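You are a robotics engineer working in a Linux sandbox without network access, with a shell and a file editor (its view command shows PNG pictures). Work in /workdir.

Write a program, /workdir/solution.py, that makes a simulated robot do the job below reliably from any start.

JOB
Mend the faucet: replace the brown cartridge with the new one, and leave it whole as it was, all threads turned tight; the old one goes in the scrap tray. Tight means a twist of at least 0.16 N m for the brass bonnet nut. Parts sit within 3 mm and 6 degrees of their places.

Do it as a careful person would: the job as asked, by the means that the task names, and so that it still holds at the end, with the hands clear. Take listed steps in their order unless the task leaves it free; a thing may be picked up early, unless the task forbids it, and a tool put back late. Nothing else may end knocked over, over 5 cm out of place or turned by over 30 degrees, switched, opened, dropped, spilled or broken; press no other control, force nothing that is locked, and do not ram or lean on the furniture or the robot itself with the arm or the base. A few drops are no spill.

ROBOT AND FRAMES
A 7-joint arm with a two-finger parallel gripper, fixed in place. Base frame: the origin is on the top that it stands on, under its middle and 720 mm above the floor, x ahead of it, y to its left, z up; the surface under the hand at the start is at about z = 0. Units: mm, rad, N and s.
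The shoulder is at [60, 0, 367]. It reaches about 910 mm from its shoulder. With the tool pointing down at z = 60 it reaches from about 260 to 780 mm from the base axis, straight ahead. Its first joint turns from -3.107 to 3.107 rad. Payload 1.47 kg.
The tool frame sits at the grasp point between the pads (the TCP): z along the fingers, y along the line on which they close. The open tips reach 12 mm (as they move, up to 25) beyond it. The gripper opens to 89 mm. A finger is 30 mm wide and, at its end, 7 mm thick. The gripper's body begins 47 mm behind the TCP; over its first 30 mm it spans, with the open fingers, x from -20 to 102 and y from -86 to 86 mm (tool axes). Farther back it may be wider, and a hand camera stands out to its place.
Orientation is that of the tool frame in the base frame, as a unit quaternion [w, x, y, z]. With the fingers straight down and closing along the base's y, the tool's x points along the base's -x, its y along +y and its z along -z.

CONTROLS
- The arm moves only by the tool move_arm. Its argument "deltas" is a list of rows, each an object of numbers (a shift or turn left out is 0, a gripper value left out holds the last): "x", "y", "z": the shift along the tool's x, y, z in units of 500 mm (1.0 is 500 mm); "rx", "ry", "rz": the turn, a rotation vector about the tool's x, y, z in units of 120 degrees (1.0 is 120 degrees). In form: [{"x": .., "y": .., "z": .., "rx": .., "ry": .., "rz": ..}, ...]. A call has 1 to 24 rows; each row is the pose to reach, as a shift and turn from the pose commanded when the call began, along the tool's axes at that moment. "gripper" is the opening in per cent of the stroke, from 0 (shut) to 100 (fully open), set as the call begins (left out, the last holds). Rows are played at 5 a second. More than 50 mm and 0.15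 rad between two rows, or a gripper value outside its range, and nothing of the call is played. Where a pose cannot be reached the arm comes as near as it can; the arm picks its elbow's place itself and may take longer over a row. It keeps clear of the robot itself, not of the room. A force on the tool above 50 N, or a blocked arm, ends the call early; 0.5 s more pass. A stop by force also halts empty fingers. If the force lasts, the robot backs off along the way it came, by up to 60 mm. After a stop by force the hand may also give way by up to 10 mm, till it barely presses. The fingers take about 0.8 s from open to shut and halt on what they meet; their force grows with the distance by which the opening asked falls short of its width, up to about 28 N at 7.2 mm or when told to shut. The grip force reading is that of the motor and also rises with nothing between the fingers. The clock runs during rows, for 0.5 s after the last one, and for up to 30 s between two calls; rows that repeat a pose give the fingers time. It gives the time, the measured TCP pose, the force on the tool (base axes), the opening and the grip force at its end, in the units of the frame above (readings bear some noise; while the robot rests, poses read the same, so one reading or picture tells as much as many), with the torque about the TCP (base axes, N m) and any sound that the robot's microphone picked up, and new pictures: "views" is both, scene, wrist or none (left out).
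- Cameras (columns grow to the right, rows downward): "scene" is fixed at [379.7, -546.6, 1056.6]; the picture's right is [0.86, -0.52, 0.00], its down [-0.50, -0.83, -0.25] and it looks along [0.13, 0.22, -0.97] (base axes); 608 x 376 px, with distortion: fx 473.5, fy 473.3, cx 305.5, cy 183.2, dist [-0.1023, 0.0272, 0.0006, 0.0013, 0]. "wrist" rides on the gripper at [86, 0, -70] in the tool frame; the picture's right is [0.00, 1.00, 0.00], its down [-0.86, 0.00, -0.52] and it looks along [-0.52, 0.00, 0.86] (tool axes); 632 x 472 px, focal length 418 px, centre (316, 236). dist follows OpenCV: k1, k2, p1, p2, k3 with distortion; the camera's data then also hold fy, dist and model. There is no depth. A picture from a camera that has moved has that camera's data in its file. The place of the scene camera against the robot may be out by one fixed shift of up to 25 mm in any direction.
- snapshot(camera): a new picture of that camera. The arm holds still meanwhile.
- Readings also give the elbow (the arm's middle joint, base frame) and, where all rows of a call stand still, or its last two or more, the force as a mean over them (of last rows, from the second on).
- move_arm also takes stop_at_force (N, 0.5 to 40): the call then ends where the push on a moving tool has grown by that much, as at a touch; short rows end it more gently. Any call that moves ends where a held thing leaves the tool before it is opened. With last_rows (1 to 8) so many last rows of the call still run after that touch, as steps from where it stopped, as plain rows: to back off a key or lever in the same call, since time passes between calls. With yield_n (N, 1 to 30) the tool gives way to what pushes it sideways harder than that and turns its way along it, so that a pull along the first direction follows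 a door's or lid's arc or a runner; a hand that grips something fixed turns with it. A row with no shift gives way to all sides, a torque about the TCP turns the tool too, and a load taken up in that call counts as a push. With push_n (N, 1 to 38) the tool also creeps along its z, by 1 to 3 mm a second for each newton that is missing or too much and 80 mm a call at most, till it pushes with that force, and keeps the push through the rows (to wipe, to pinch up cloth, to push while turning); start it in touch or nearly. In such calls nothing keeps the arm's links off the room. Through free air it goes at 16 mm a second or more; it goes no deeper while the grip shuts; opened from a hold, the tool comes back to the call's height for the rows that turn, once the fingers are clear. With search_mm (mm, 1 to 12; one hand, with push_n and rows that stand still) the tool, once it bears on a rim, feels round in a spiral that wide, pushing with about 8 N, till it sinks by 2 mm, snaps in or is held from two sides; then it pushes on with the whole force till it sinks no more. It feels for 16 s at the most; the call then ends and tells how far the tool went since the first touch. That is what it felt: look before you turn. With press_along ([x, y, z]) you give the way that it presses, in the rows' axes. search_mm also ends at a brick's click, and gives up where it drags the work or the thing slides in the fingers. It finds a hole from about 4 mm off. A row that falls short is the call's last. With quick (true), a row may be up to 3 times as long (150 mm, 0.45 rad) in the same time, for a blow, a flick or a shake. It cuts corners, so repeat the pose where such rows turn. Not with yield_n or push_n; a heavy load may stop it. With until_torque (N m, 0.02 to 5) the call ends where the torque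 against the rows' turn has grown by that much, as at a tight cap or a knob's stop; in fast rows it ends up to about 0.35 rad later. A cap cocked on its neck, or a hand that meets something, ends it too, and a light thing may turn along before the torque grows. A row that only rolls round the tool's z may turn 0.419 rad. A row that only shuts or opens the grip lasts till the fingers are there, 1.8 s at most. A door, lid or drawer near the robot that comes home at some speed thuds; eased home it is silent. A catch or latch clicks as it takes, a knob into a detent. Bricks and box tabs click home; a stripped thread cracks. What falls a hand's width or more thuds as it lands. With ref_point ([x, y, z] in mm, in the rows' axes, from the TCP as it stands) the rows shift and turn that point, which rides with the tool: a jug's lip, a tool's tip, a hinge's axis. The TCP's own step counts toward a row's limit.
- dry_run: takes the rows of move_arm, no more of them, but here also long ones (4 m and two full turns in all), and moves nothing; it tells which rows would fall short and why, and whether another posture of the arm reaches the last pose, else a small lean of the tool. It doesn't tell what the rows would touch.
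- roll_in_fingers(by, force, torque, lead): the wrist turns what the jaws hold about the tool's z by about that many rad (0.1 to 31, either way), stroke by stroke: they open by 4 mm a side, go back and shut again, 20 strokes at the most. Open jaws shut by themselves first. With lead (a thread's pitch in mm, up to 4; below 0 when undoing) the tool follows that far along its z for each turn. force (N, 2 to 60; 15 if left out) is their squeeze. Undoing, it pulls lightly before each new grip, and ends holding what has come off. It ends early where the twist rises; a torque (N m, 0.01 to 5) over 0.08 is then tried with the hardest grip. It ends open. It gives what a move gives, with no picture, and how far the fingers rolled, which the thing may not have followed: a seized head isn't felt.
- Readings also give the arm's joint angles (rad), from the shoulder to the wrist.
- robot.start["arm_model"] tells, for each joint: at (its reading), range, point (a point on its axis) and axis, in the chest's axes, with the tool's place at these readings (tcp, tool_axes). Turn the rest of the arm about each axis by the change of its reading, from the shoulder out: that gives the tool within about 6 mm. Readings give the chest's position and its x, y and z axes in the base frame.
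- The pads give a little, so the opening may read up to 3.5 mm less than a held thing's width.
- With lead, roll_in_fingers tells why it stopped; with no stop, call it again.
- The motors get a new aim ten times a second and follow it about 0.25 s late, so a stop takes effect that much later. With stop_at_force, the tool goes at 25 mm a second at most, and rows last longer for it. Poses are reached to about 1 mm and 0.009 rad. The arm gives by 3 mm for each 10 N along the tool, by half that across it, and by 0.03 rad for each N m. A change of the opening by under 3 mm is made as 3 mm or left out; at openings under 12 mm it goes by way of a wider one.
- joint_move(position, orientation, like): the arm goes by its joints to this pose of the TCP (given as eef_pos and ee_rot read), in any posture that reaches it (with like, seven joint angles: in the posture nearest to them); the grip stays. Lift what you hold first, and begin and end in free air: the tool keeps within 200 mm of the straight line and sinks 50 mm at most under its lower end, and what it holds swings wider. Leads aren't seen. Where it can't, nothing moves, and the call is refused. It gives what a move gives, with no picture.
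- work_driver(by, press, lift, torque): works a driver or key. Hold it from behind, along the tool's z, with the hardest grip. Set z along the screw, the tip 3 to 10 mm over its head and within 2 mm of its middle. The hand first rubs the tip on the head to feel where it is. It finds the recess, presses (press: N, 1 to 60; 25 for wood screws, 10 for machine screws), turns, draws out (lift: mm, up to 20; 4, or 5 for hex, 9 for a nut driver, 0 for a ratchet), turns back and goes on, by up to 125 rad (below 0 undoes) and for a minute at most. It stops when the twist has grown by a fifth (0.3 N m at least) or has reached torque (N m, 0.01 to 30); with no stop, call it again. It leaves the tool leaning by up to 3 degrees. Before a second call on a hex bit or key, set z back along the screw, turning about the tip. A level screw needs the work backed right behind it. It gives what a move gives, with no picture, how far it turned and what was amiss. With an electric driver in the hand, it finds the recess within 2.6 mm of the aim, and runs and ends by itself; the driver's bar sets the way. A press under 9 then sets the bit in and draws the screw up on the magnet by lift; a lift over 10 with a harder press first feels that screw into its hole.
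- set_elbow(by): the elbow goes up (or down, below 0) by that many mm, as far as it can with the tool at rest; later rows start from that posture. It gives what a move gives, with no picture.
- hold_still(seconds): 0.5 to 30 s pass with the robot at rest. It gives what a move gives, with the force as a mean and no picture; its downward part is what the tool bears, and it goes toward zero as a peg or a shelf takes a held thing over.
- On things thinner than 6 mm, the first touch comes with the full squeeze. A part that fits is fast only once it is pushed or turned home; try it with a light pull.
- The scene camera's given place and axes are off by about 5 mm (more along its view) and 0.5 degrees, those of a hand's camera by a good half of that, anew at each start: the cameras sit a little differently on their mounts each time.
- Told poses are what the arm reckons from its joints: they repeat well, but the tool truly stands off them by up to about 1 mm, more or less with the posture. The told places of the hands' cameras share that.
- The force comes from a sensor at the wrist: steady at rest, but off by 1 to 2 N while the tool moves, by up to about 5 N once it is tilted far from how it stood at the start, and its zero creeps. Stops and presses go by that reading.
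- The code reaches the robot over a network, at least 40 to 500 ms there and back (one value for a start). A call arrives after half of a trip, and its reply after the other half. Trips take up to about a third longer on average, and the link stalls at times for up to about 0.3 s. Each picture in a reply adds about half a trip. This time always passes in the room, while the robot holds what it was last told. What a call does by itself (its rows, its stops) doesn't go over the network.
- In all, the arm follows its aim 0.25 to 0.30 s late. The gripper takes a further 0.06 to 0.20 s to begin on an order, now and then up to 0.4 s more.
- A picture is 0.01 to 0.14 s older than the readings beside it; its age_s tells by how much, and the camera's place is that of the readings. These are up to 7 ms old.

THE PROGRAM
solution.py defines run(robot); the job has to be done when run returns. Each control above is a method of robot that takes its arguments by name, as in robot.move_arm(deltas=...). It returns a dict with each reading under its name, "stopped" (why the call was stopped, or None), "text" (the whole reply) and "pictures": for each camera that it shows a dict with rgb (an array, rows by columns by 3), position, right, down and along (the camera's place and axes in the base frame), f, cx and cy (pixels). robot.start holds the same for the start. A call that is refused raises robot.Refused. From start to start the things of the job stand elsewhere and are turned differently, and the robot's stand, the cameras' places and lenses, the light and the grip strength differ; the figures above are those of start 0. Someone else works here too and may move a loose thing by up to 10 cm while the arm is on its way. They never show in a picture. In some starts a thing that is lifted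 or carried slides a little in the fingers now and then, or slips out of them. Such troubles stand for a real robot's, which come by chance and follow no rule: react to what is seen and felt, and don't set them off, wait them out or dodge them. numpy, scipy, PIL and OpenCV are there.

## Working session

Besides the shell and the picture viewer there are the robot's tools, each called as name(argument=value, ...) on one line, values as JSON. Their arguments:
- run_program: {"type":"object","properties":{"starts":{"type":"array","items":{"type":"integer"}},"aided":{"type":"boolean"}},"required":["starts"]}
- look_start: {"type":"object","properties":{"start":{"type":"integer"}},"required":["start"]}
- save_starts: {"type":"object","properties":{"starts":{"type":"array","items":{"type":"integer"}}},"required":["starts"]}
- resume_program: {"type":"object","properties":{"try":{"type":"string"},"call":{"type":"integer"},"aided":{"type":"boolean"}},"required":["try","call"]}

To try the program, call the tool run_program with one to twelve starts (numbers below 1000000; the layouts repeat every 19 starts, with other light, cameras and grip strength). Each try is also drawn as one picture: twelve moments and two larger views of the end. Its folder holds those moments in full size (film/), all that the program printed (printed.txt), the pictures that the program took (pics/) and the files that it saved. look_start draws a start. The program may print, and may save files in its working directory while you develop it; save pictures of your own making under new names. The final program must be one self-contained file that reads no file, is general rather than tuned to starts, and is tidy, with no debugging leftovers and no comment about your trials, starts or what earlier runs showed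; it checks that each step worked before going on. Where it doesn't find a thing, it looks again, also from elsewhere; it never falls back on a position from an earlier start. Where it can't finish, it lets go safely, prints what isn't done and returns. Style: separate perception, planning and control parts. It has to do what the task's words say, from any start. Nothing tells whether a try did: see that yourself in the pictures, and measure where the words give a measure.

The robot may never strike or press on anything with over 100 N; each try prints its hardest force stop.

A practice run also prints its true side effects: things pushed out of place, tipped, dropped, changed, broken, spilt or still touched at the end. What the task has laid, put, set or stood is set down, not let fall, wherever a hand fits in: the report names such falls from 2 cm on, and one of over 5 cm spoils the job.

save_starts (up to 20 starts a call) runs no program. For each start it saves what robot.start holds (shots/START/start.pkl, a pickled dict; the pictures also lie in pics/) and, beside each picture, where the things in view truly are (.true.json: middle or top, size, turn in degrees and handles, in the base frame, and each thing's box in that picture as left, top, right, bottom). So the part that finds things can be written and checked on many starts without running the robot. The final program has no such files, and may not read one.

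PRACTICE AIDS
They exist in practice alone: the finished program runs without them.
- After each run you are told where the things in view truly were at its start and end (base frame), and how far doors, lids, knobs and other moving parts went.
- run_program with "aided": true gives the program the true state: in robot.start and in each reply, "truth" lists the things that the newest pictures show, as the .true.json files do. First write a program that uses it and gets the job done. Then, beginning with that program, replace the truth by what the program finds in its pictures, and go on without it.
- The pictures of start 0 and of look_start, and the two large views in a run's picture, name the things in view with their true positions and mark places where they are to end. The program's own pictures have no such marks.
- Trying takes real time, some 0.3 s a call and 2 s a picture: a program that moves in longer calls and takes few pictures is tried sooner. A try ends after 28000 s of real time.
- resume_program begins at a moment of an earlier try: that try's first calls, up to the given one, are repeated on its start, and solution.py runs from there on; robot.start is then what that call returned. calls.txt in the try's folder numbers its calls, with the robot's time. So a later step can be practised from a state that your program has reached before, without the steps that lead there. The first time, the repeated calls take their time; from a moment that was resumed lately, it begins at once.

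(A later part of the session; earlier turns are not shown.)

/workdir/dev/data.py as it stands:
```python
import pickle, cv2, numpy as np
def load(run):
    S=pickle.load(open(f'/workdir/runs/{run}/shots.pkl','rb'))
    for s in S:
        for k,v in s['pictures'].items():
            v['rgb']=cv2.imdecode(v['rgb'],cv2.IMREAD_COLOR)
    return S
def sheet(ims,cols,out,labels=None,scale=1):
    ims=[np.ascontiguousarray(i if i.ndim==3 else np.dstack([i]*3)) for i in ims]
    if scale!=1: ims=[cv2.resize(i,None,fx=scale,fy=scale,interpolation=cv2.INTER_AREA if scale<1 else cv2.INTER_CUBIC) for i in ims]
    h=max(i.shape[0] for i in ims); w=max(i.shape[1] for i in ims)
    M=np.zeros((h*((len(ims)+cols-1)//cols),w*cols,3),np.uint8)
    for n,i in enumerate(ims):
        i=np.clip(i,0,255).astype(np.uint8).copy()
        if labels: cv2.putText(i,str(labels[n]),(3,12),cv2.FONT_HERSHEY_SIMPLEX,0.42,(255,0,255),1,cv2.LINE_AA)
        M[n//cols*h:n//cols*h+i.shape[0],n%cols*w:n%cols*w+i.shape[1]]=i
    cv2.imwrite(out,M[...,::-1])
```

View /tmp/a.png

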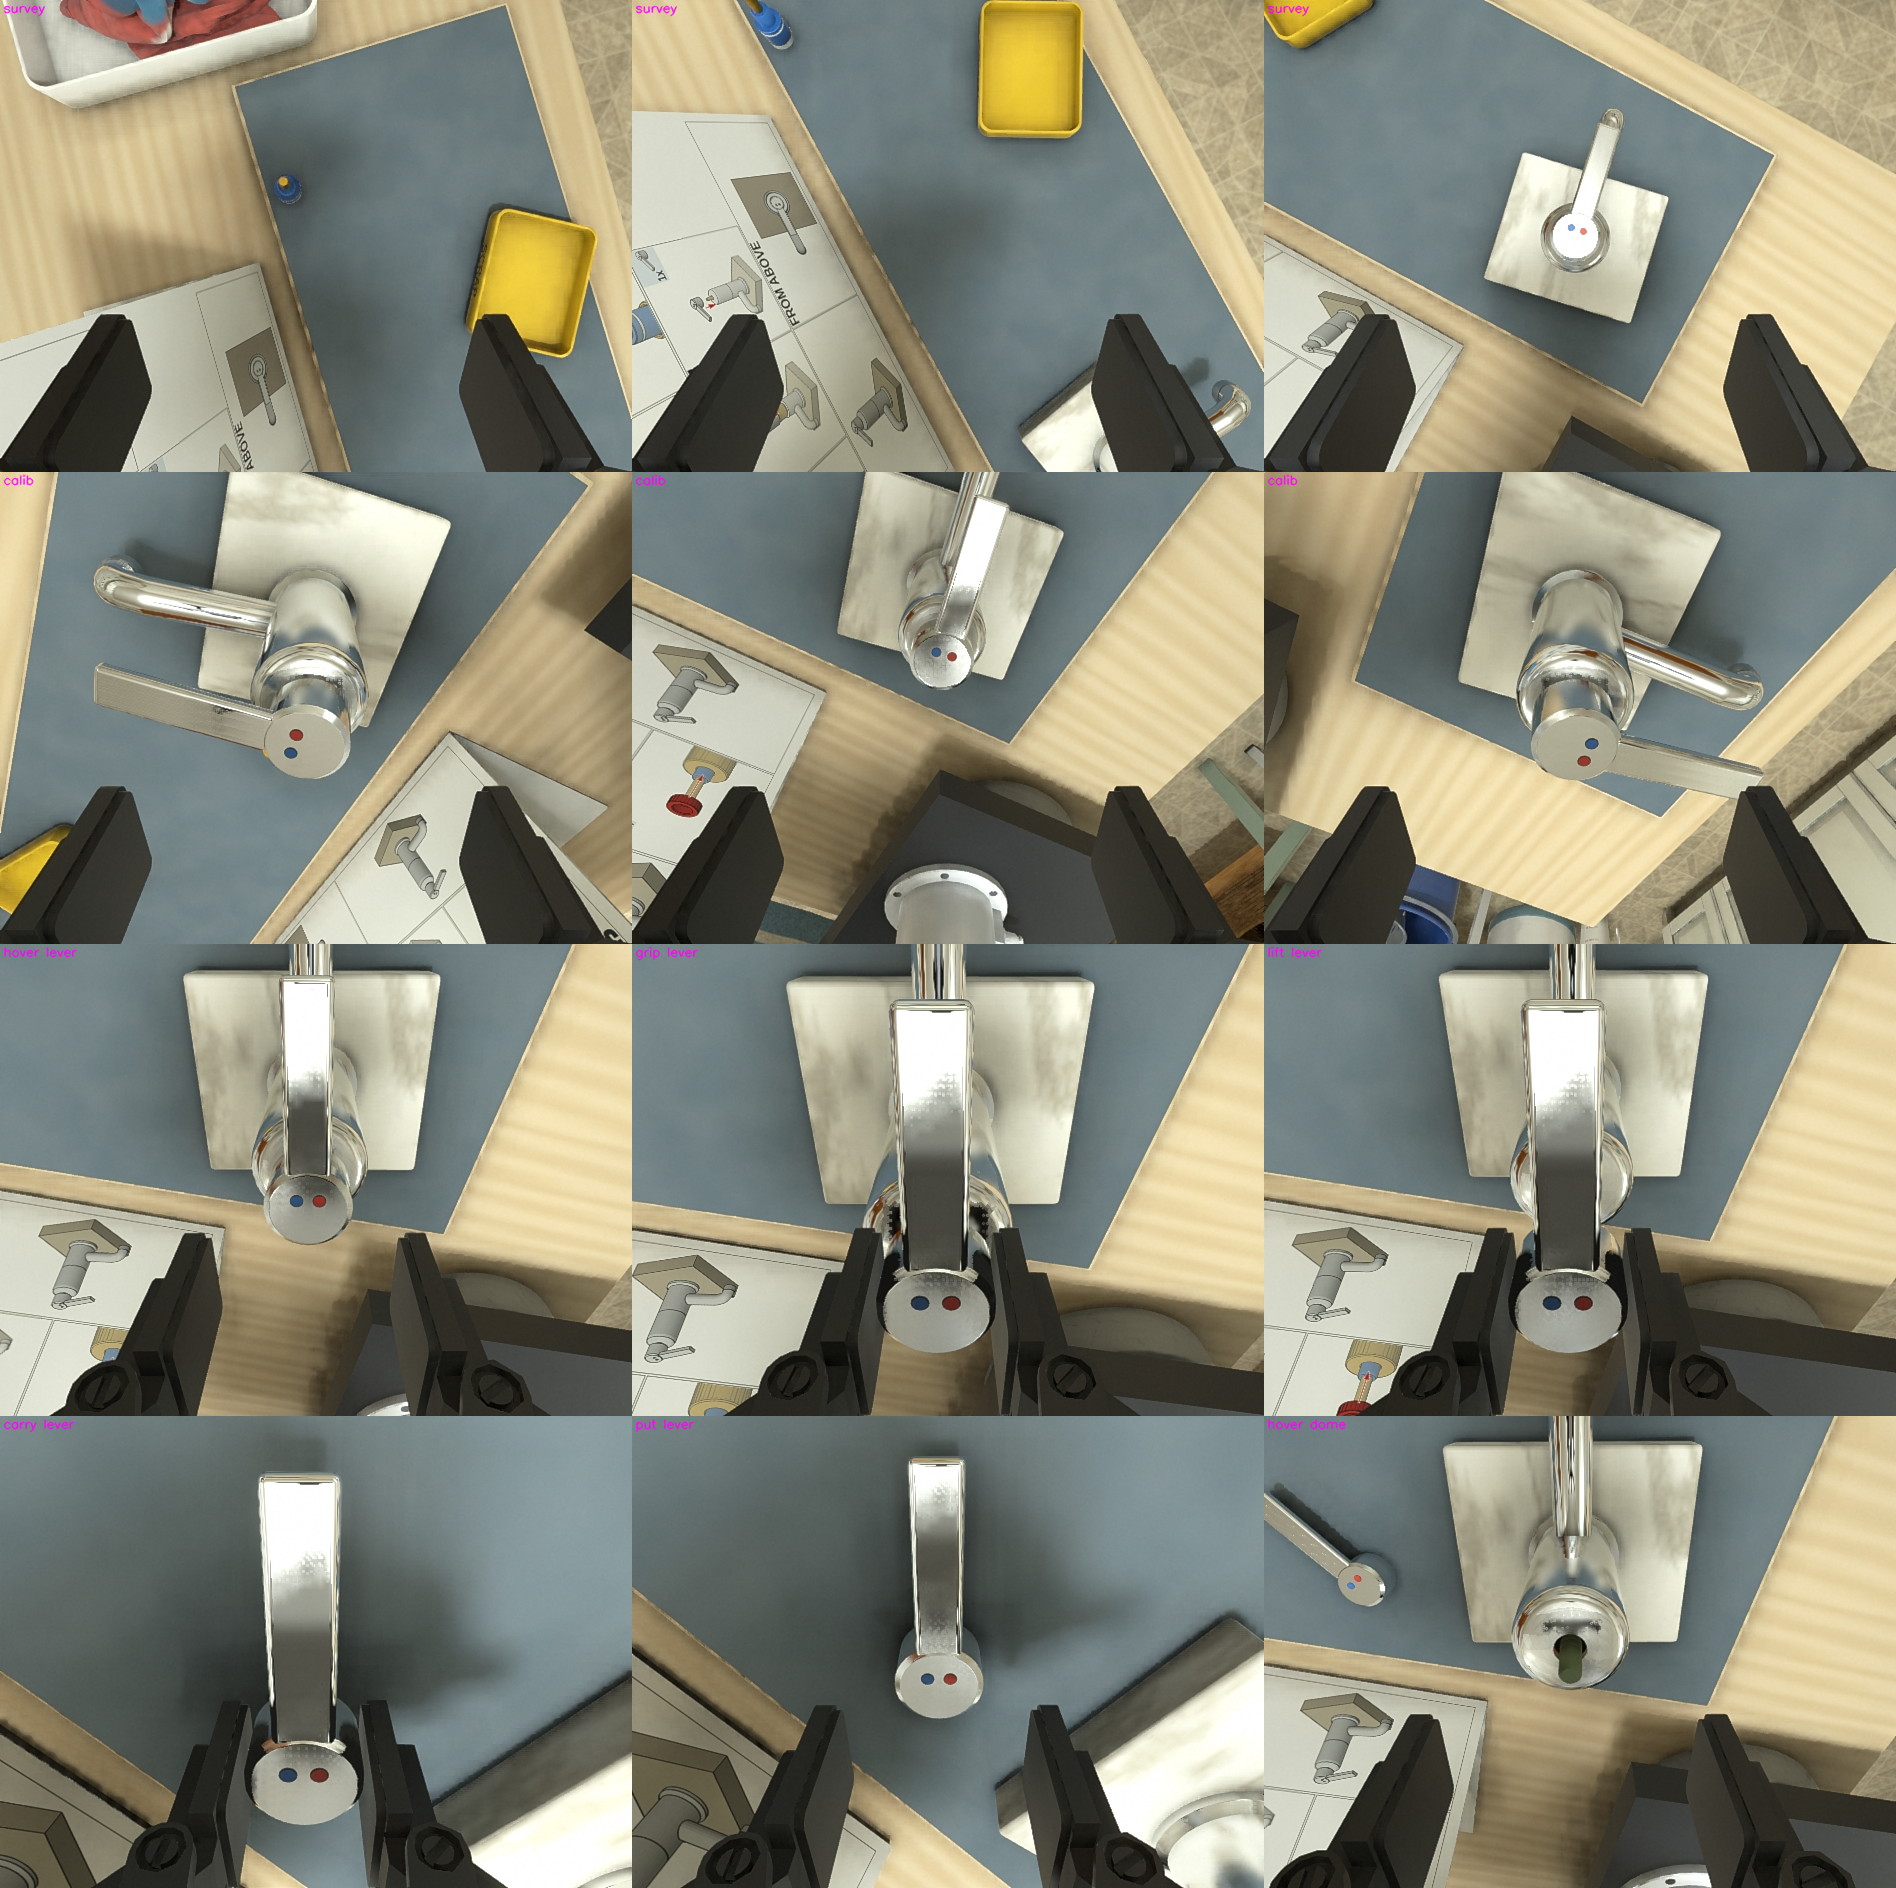

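```bash
cd /workdir/dev; python3 -c "
from data import *
S=load('013_start1')
idx=list(range(13,62))
ims=[S[i]['pictures']['wrist']['rgb'][120:472,186:436] for i in idx]
sheet(ims[:28],7,'/tmp/a.png',[str(i)+S[i]['tag'] for i in idx[:28]])
sheet(ims[28:],7,'/tmp/b.png',[str(i)+S[i]['tag'] for i in idx[28:]])
"
```

```text
(no output)
```

View /tmp/a.png

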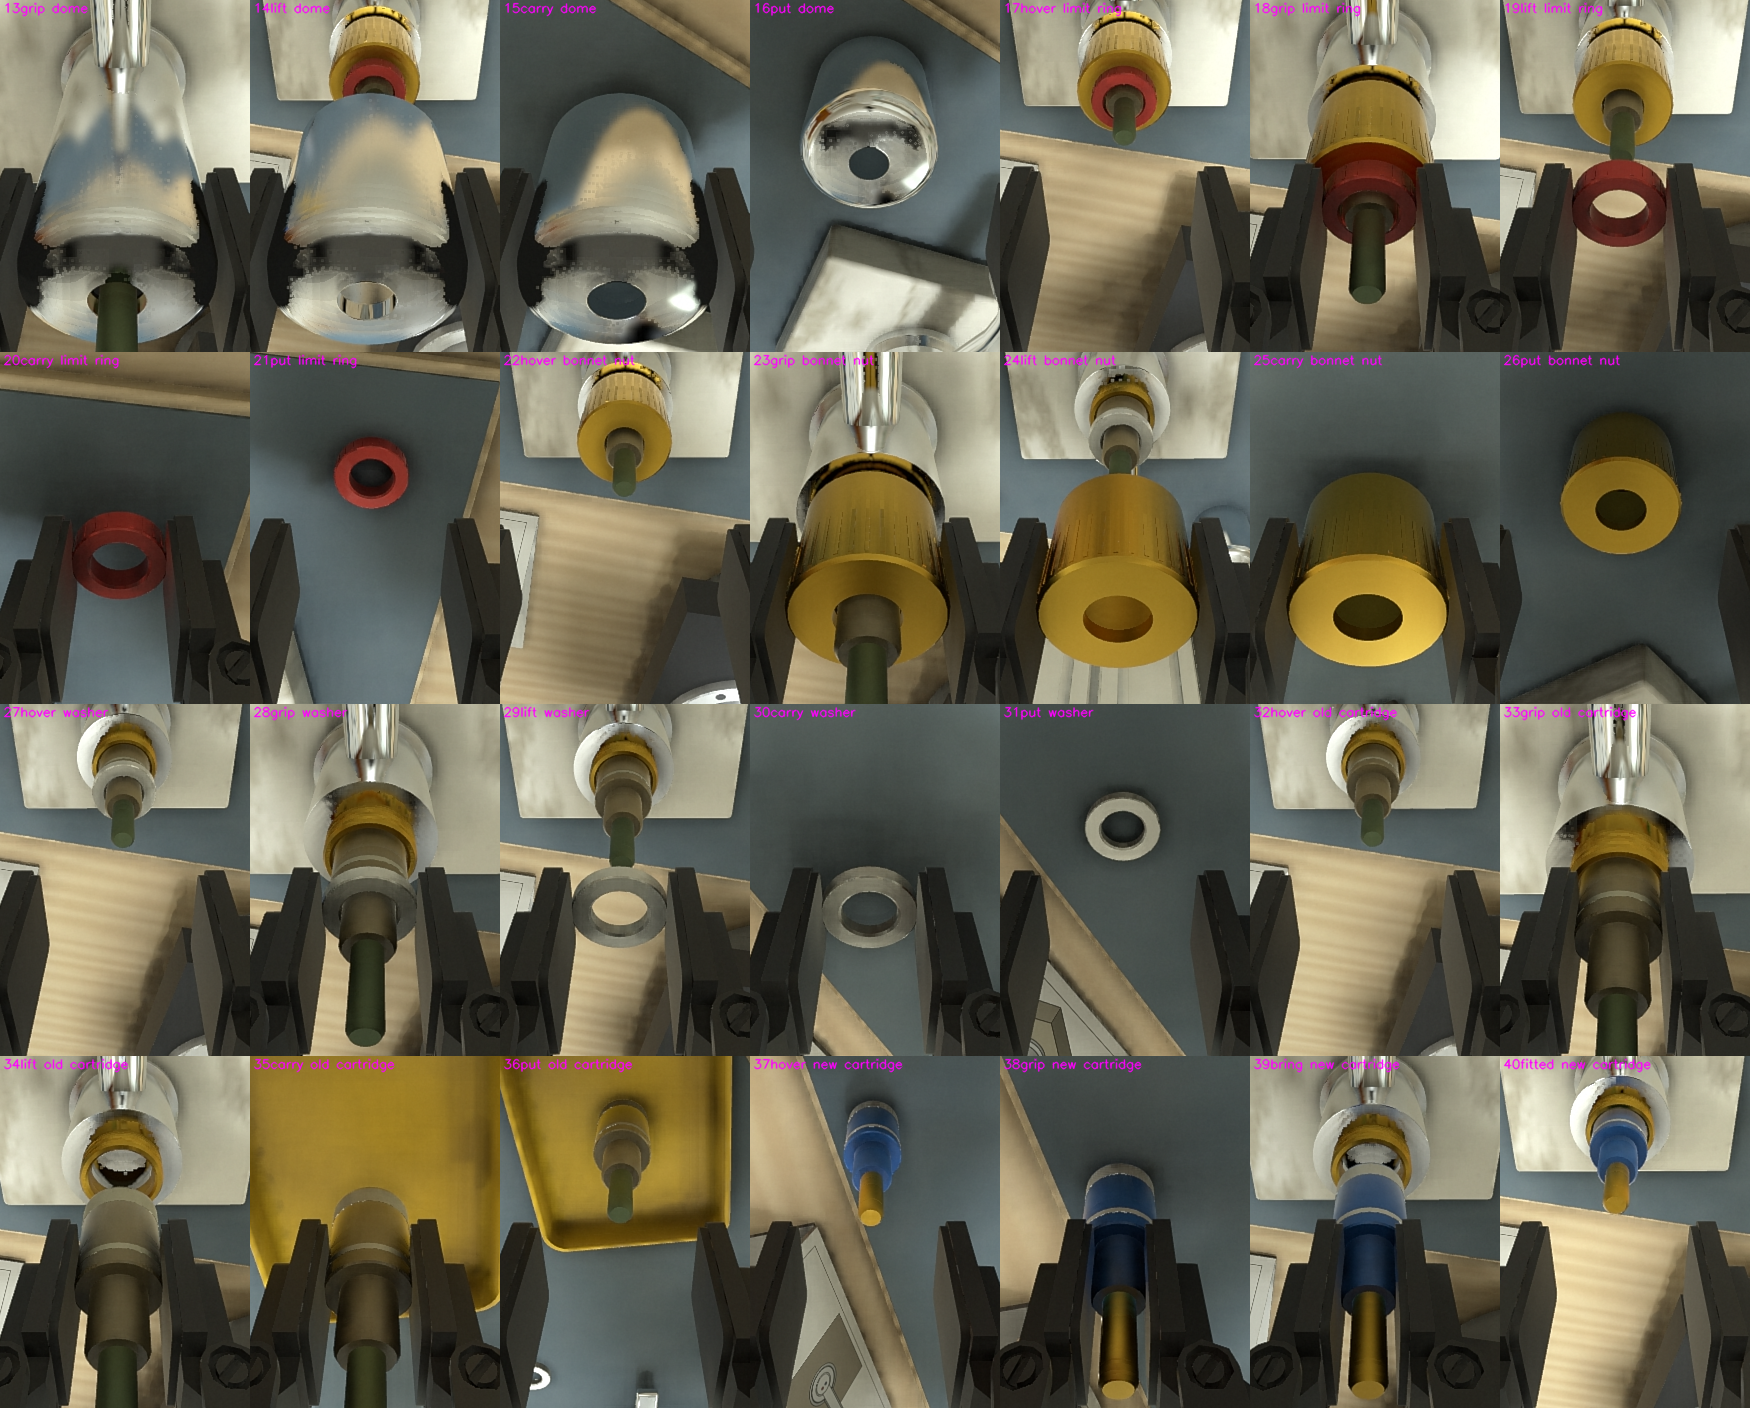

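View /tmp/b.png

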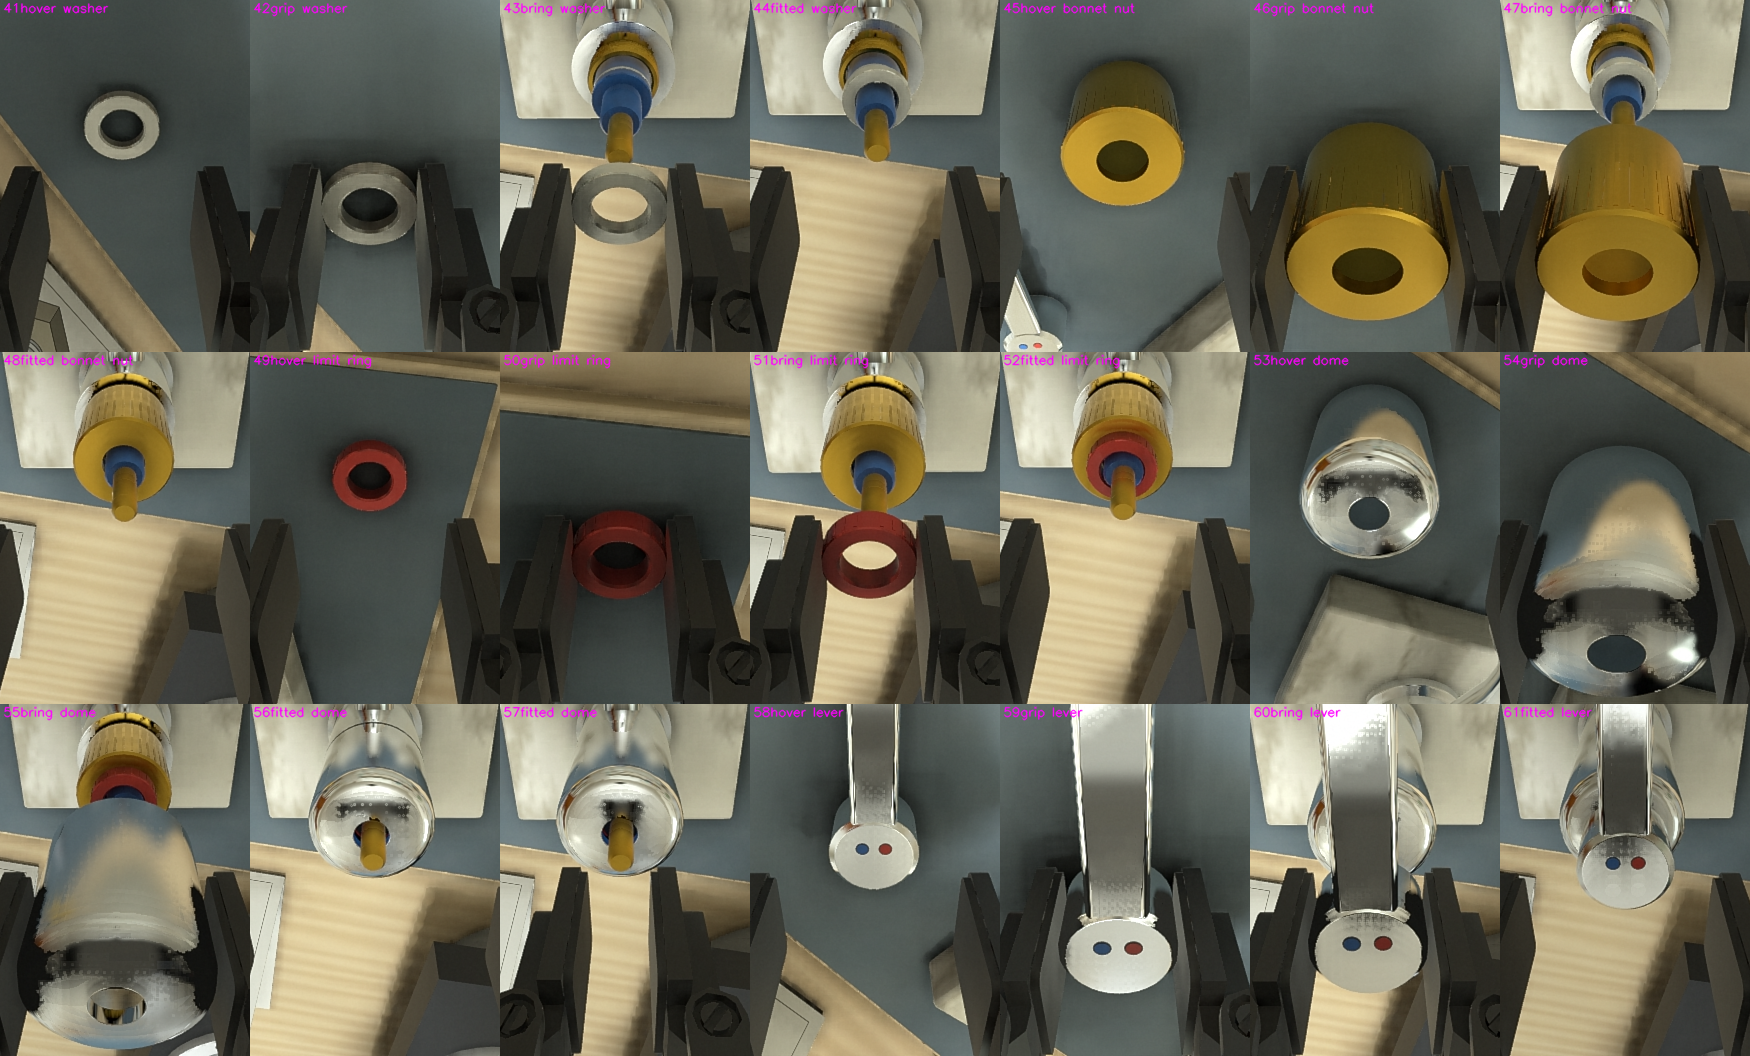

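```bash
cd /workdir; python3 -c "
import pickle,numpy as np
for i in range(19):
    s=pickle.load(open(f'shots/{i}/start.pkl','rb'))
    w=s['pictures']['wrist']; c=s['pictures']['scene']
    print(i,w['rgb'].shape,w['f'],w['cx'],w['cy'],[k for k in w if k not in('rgb','position','right','down','along','f','cx','cy')],c['rgb'].shape,c['f'],c['position'],c.get('model'),s['eef_pos'])
"; for r in 1 3 5 18; do echo; grep 'fit new' runs/013_start$r/log.txt | sed -e 's/q\[[^]]*\]//' | cut -c1-250; done
```

```text
0 (472, 632, 3) 417.7 316.0 236.0 ['age_s'] (376, 608, 3) 473.5 [ 379.7 -546.6 1056.6] radial [69.8, -461.6, 432.7]
1 (472, 632, 3) 417.7 316.0 236.0 ['age_s'] (376, 608, 3) 473.5 [1165.9 -887.1 1007.7] radial [-16.7, -420.6, 403.8]
2 (472, 632, 3) 417.7 316.0 236.0 ['age_s'] (376, 608, 3) 473.5 [ 460.7 -752.  1282.7] radial [398.0, -34.2, 431.4]
3 (472, 632, 3) 417.7 316.0 236.0 ['age_s'] (376, 608, 3) 473.5 [ 117.  -935.3  957. ] radial [116.7, -346.6, 440.2]
4 (472, 632, 3) 417.7 316.0 236.0 ['age_s'] (376, 608, 3) 344.4 [ 580.6 -597.9  961.5] radial [341.2, -150.6, 415.4]
5 (472, 632, 3) 417.7 316.0 236.0 ['age_s'] (376, 608, 3) 451.2 [-479.3 -325.   625.2] radial [242.2, -331.9, 393.7]
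6 (472, 632, 3) 417.7 316.0 236.0 ['age_s'] (376, 608, 3) 473.5 [  523.7 -1708.5  1184.6] radial [-172.3, -460.2, 428.9]
7 (472, 632, 3) 417.7 316.0 236.0 ['age_s'] (376, 608, 3) 473.5 [ -44.  -732.1  948.2] radial [-180.8, -485.4, 407.8]
8 (472, 632, 3) 417.7 316.0 236.0 ['age_s'] (376, 608, 3) 473.5 [ -37.4 -731.4  936.9] radial [134.1, -497.2, 398.0]
9 (472, 632, 3) 417.7 316.0 236.0 ['age_s'] (376, 608, 3) 473.5 [ 533.6 -566.   967. ] radial [422.9, -165.0, 377.0]
10 (472, 632, 3) 417.7 316.0 236.0 ['age_s'] (376, 608, 3) 462.9 [  221.5 -1256.    643.7] radial [15.9, -500.6, 426.9]
11 (472, 632, 3) 417.7 316.0 236.0 ['age_s'] (376, 608, 3) 473.5 [ 446.8 -535.7  984. ] radial [286.2, -308.7, 397.8]
12 (472, 632, 3) 417.7 316.0 236.0 ['age_s'] (376, 608, 3) 450.5 [ 145.5 -847.3  931.3] radial [60.0, -369.8, 368.0]
13 (472, 632, 3) 417.7 316.0 236.0 ['age_s'] (376, 608, 3) 473.5 [ 461.4 -537.5 1007.4] radial [135.4, -419.2, 375.8]
14 (472, 632, 3) 417.7 316.0 236.0 ['age_s'] (376, 608, 3) 473.5 [ -51.5 -688.3  950. ] radial [56.5, -354.2, 407.1]
15 (472, 632, 3) 417.7 316.0 236.0 ['age_s'] (376, 608, 3) 473.5 [-132.2 -807.   934.1] radial [-225.9, -418.3, 358.7]
16 (472, 632, 3) 417.7 316.0 236.0 ['age_s'] (376, 608, 3) 465.2 [ -52.3 -735.7  969.2] radial [246.5, -262.0, 404.0]
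17 (472, 632, 3) 417.7 316.0 236.0 ['age_s'] (376, 608, 3) 473.5 [-502.9 -552.   740.9] radial [26.7, -528.1, 434.8]
18 (472, 632, 3) 417.7 316.0 236.0 ['age_s'] (376, 608, 3) 407.4 [ 703.7 1010.4  680.5] radial [299.2, 402.7, 397.4]

76 fit new cartridge move_arm {} t264.2 p[211.7, -271.3, 176.9] F[0.0, 0.2, -1.3] M[-0.02, -0.01, 0.01] w15.9 g27.1  []
77 fit new cartridge move_arm {'stop_at_force': 3.0} t265.8 p[211.8, -271.8, 169.3] F[-0.1, -0.1, -0.5] M[0.0, 0.02, 0.01] w15.9 g27.1  ["stopped in row 4: the force on the tool changed by as much as was asked; the commanded pose now lies on the row'
78 fit new cartridge move_arm {'push_n': 10} t268.6 p[212.8, -272.6, 168.0] F[-2.5, 1.0, 8.2] M[0.05, 0.06, 0.02] w15.9 g27.1  []
79 fit new cartridge move_arm {} t269.6 p[212.8, -272.6, 168.1] F[-1.2, -0.7, 3.2] M[-0.02, 0.05, 0.02] w15.9 g27.3  []
80 fit new cartridge move_arm {'push_n': 18} t272.4 p[213.1, -273.6, 163.1] F[-2.5, 3.4, 17.6] M[0.18, 0.1, 0.01] w15.9 g27.1  []
81 fit new cartridge move_arm {} t273.4 p[213.1, -273.6, 163.2] F[0.2, -1.0, 5.0] M[0.04, 0.01, -0.01] w15.9 g26.8  []
82 fit new cartridge move_arm {'push_n': 26} t276.2 p[213.3, -273.9, 157.1] F[-4.3, 6.8, 25.2] M[0.17, 0.12, -0.01] w15.9 g26.4  []
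83 fit new cartridge move_arm {} t277.3 p[213.2, -273.8, 157.2] F[1.0, 0.2, 9.1] M[0.08, 0.03, -0.01] w15.9 g27.5  []
84 fit new cartridge move_arm {'gripper': 45.04504504504504} t279.5 p[213.2, -273.8, 157.3] F[-0.2, -0.1, -0.8] M[0.03, -0.03, 0.0] w39.7 g0.0  []

83 fit new cartridge move_arm {} t284.4 p[149.4, -486.1, 177.4] F[-0.4, -0.1, -0.6] M[0.01, -0.06, 0.01] w15.6 g28.1  []
84 fit new cartridge move_arm {'stop_at_force': 3.0} t285.7 p[149.1, -485.3, 171.6] F[-0.2, 0.8, -0.2] M[0.05, -0.01, 0.01] w15.6 g28.2  ["stopped in row 3: the force on the tool changed by as much as was asked; the commanded pose now lies on the row
85 fit new cartridge move_arm {'push_n': 8, 'search_mm': 3} t303.0 p[149.8, -484.3, 163.0] F[-0.8, -1.4, 7.1] M[0.03, 0.11, 0.13] w15.6 g28.1  ['the tool went since the first touch: [0.7, 1.4, -8.8]']
86 fit new cartridge move_arm {} t303.9 p[149.8, -484.2, 163.1] F[-0.1, -3.6, 2.9] M[-0.02, 0.1, 0.0] w15.6 g27.6  []
87 fit new cartridge move_arm {'push_n': 10} t306.6 p[149.8, -484.2, 163.0] F[-0.8, -0.1, 9.2] M[0.03, 0.09, 0.01] w15.6 g27.7  []
88 fit new cartridge move_arm {} t307.6 p[149.7, -484.2, 163.1] F[-0.2, -3.4, 2.9] M[-0.04, 0.1, 0.02] w15.6 g28.0  []
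89 fit new cartridge move_arm {'push_n': 18} t310.3 p[149.8, -484.9, 160.8] F[-1.8, 4.0, 17.3] M[0.23, 0.09, 0.01] w15.6 g27.3  []
90 fit new cartridge move_arm {} t311.2 p[149.8, -484.8, 160.9] F[-0.6, -1.4, 6.9] M[0.09, 0.09, -0.02] w15.6 g28.1  []
91 fit new cartridge move_arm {'push_n': 26} t313.9 p[149.7, -485.0, 156.4] F[-2.3, 8.0, 26.9] M[0.27, 0.16, 0.0] w15.6 g27.8  []
92 fit new cartridge move_arm {} t314.9 p[149.6, -484.9, 156.5] F[-1.0, 0.5, 12.2] M[0.04, 0.12, 0.0] w15.6 g28.0  []
93 fit new cartridge move_arm {'gripper': 45.04504504504504} t317.0 p[149.6, -484.9, 156.7] F[0.1, 0.0, -0.1] M[0.0, 0.02, 0.01] w40.6 g0.0  []

84 fit new cartridge move_arm {} t280.9 p[44.2, -469.8, 177.6] F[0.5, -0.2, -0.6] M[0.03, 0.07, 0.0] w15.7 g28.4  []
85 fit new cartridge move_arm {'stop_at_force': 3.0} t282.4 p[44.6, -470.6, 168.9] F[-0.5, -1.5, -1.8] M[-0.03, 0.02, 0.03] w15.7 g27.7  ["stopped in row 4: the force on the tool changed by as much as was asked; the commanded pose now lies on the row
86 fit new cartridge move_arm {'push_n': 10} t285.1 p[44.4, -470.9, 164.0] F[0.1, 2.3, 9.3] M[0.21, 0.01, 0.02] w15.7 g27.8  []
87 fit new cartridge move_arm {} t286.0 p[44.3, -470.9, 164.0] F[1.1, 0.0, 5.1] M[0.13, -0.01, 0.01] w15.7 g27.9  []
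88 fit new cartridge move_arm {'push_n': 18} t288.8 p[44.6, -471.2, 157.0] F[0.9, 6.0, 15.8] M[0.24, 0.02, 0.01] w15.7 g28.5  []
89 fit new cartridge move_arm {} t289.7 p[44.6, -471.1, 157.1] F[0.9, 1.3, 6.8] M[0.13, 0.08, 0.02] w15.7 g27.9  []
90 fit new cartridge move_arm {'push_n': 26} t292.4 p[44.5, -471.2, 156.0] F[0.7, 10.3, 24.9] M[0.35, 0.06, 0.03] w15.7 g27.5  []
91 fit new cartridge move_arm {} t293.4 p[44.4, -471.1, 156.1] F[0.8, 2.3, 9.0] M[0.11, 0.08, 0.02] w15.7 g27.8  []
92 fit new cartridge move_arm {'gripper': 45.04504504504504} t295.5 p[44.5, -471.1, 156.2] F[0.3, -0.5, -0.7] M[0.07, 0.04, 0.0] w40.5 g0.2  []

82 fit new cartridge move_arm {} t279.9 p[310.9, 203.6, 177.4] F[-0.3, -0.1, -0.1] M[0.02, -0.03, -0.01] w16.0 g27.7  []
83 fit new cartridge move_arm {'stop_at_force': 3.0} t281.2 p[311.8, 204.4, 168.8] F[1.0, 0.5, -2.6] M[0.11, -0.05, -0.01] w16.0 g27.4  ["stopped in row 4: the force on the tool changed by as much as was asked; the commanded pose now lies on the row'
84 fit new cartridge move_arm {'push_n': 10} t283.8 p[312.1, 204.7, 164.8] F[-3.0, -0.6, 10.2] M[-0.04, 0.09, -0.03] w16.0 g27.6  []
85 fit new cartridge move_arm {} t284.6 p[312.1, 204.7, 164.8] F[-1.2, 0.8, 4.6] M[0.03, 0.05, -0.09] w16.0 g28.2  []
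86 fit new cartridge move_arm {'push_n': 18} t287.2 p[312.6, 205.0, 157.6] F[-3.9, -2.8, 17.7] M[-0.05, 0.09, 0.05] w16.0 g28.3  []
87 fit new cartridge move_arm {} t288.1 p[312.5, 205.0, 157.7] F[0.3, 0.3, 6.4] M[-0.01, -0.02, 0.04] w16.0 g28.1  []
88 fit new cartridge move_arm {'push_n': 26} t290.7 p[312.9, 205.7, 156.3] F[-7.4, -5.3, 26.4] M[-0.09, 0.12, 0.04] w16.0 g28.4  []
89 fit new cartridge move_arm {} t291.5 p[312.8, 205.6, 156.5] F[0.0, 0.6, 6.6] M[-0.08, -0.02, 0.06] w16.0 g27.4  []
90 fit new cartridge move_arm {'gripper': 45.04504504504504} t293.5 p[312.8, 205.6, 156.5] F[-0.4, 0.1, 0.3] M[0.0, -0.05, 0.0] w39.6 g0.1  []
```

```bash
cd /workdir/dev; python3 -c "
from data import *
ims=[pickle.load(open(f'/workdir/shots/{i}/start.pkl','rb'))['pictures']['scene']['rgb'] for i in range(19)]
sheet(ims,4,'/tmp/a.png',list(range(19)),scale=0.75)
s=pickle.load(open(f'/workdir/shots/0/start.pkl','rb'))
print({k:v for k,v in s['pictures']['scene'].items() if k!='rgb'}); print(s.keys())
"; ls /workdir/shots/0 /workdir/shots/0/pics
```

```text
{'position': array([ 379.7, -546.6, 1056.6]), 'right': array([ 0.8561, -0.5167,  0.    ]), 'down': array([-0.4997, -0.8279, -0.2545]), 'along': array([ 0.1315,  0.2179, -0.9671]), 'f': 473.5, 'cx': 305.5, 'cy': 183.2, 'fy': 473.3, 'dist': array([-0.1023,  0.0272,  0.0006,  0.0013,  0.    ]), 'model': 'radial', 'age_s': 0.114}
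dict_keys(['stopped', 'text', 'time', 'eef_pos', 'ee_rot', 'contact_force', 'moment', 'width', 'grasp_force', 'joint angles', 'elbow', 'chest position', 'chest axes', 'pictures', 'arm_model'])
/workdir/shots/0:
pics
start.pkl

/workdir/shots/0/pics:
000_scene.json
000_scene.png
000_scene.true.json
000_wrist.json
000_wrist.png
000_wrist.true.json
```

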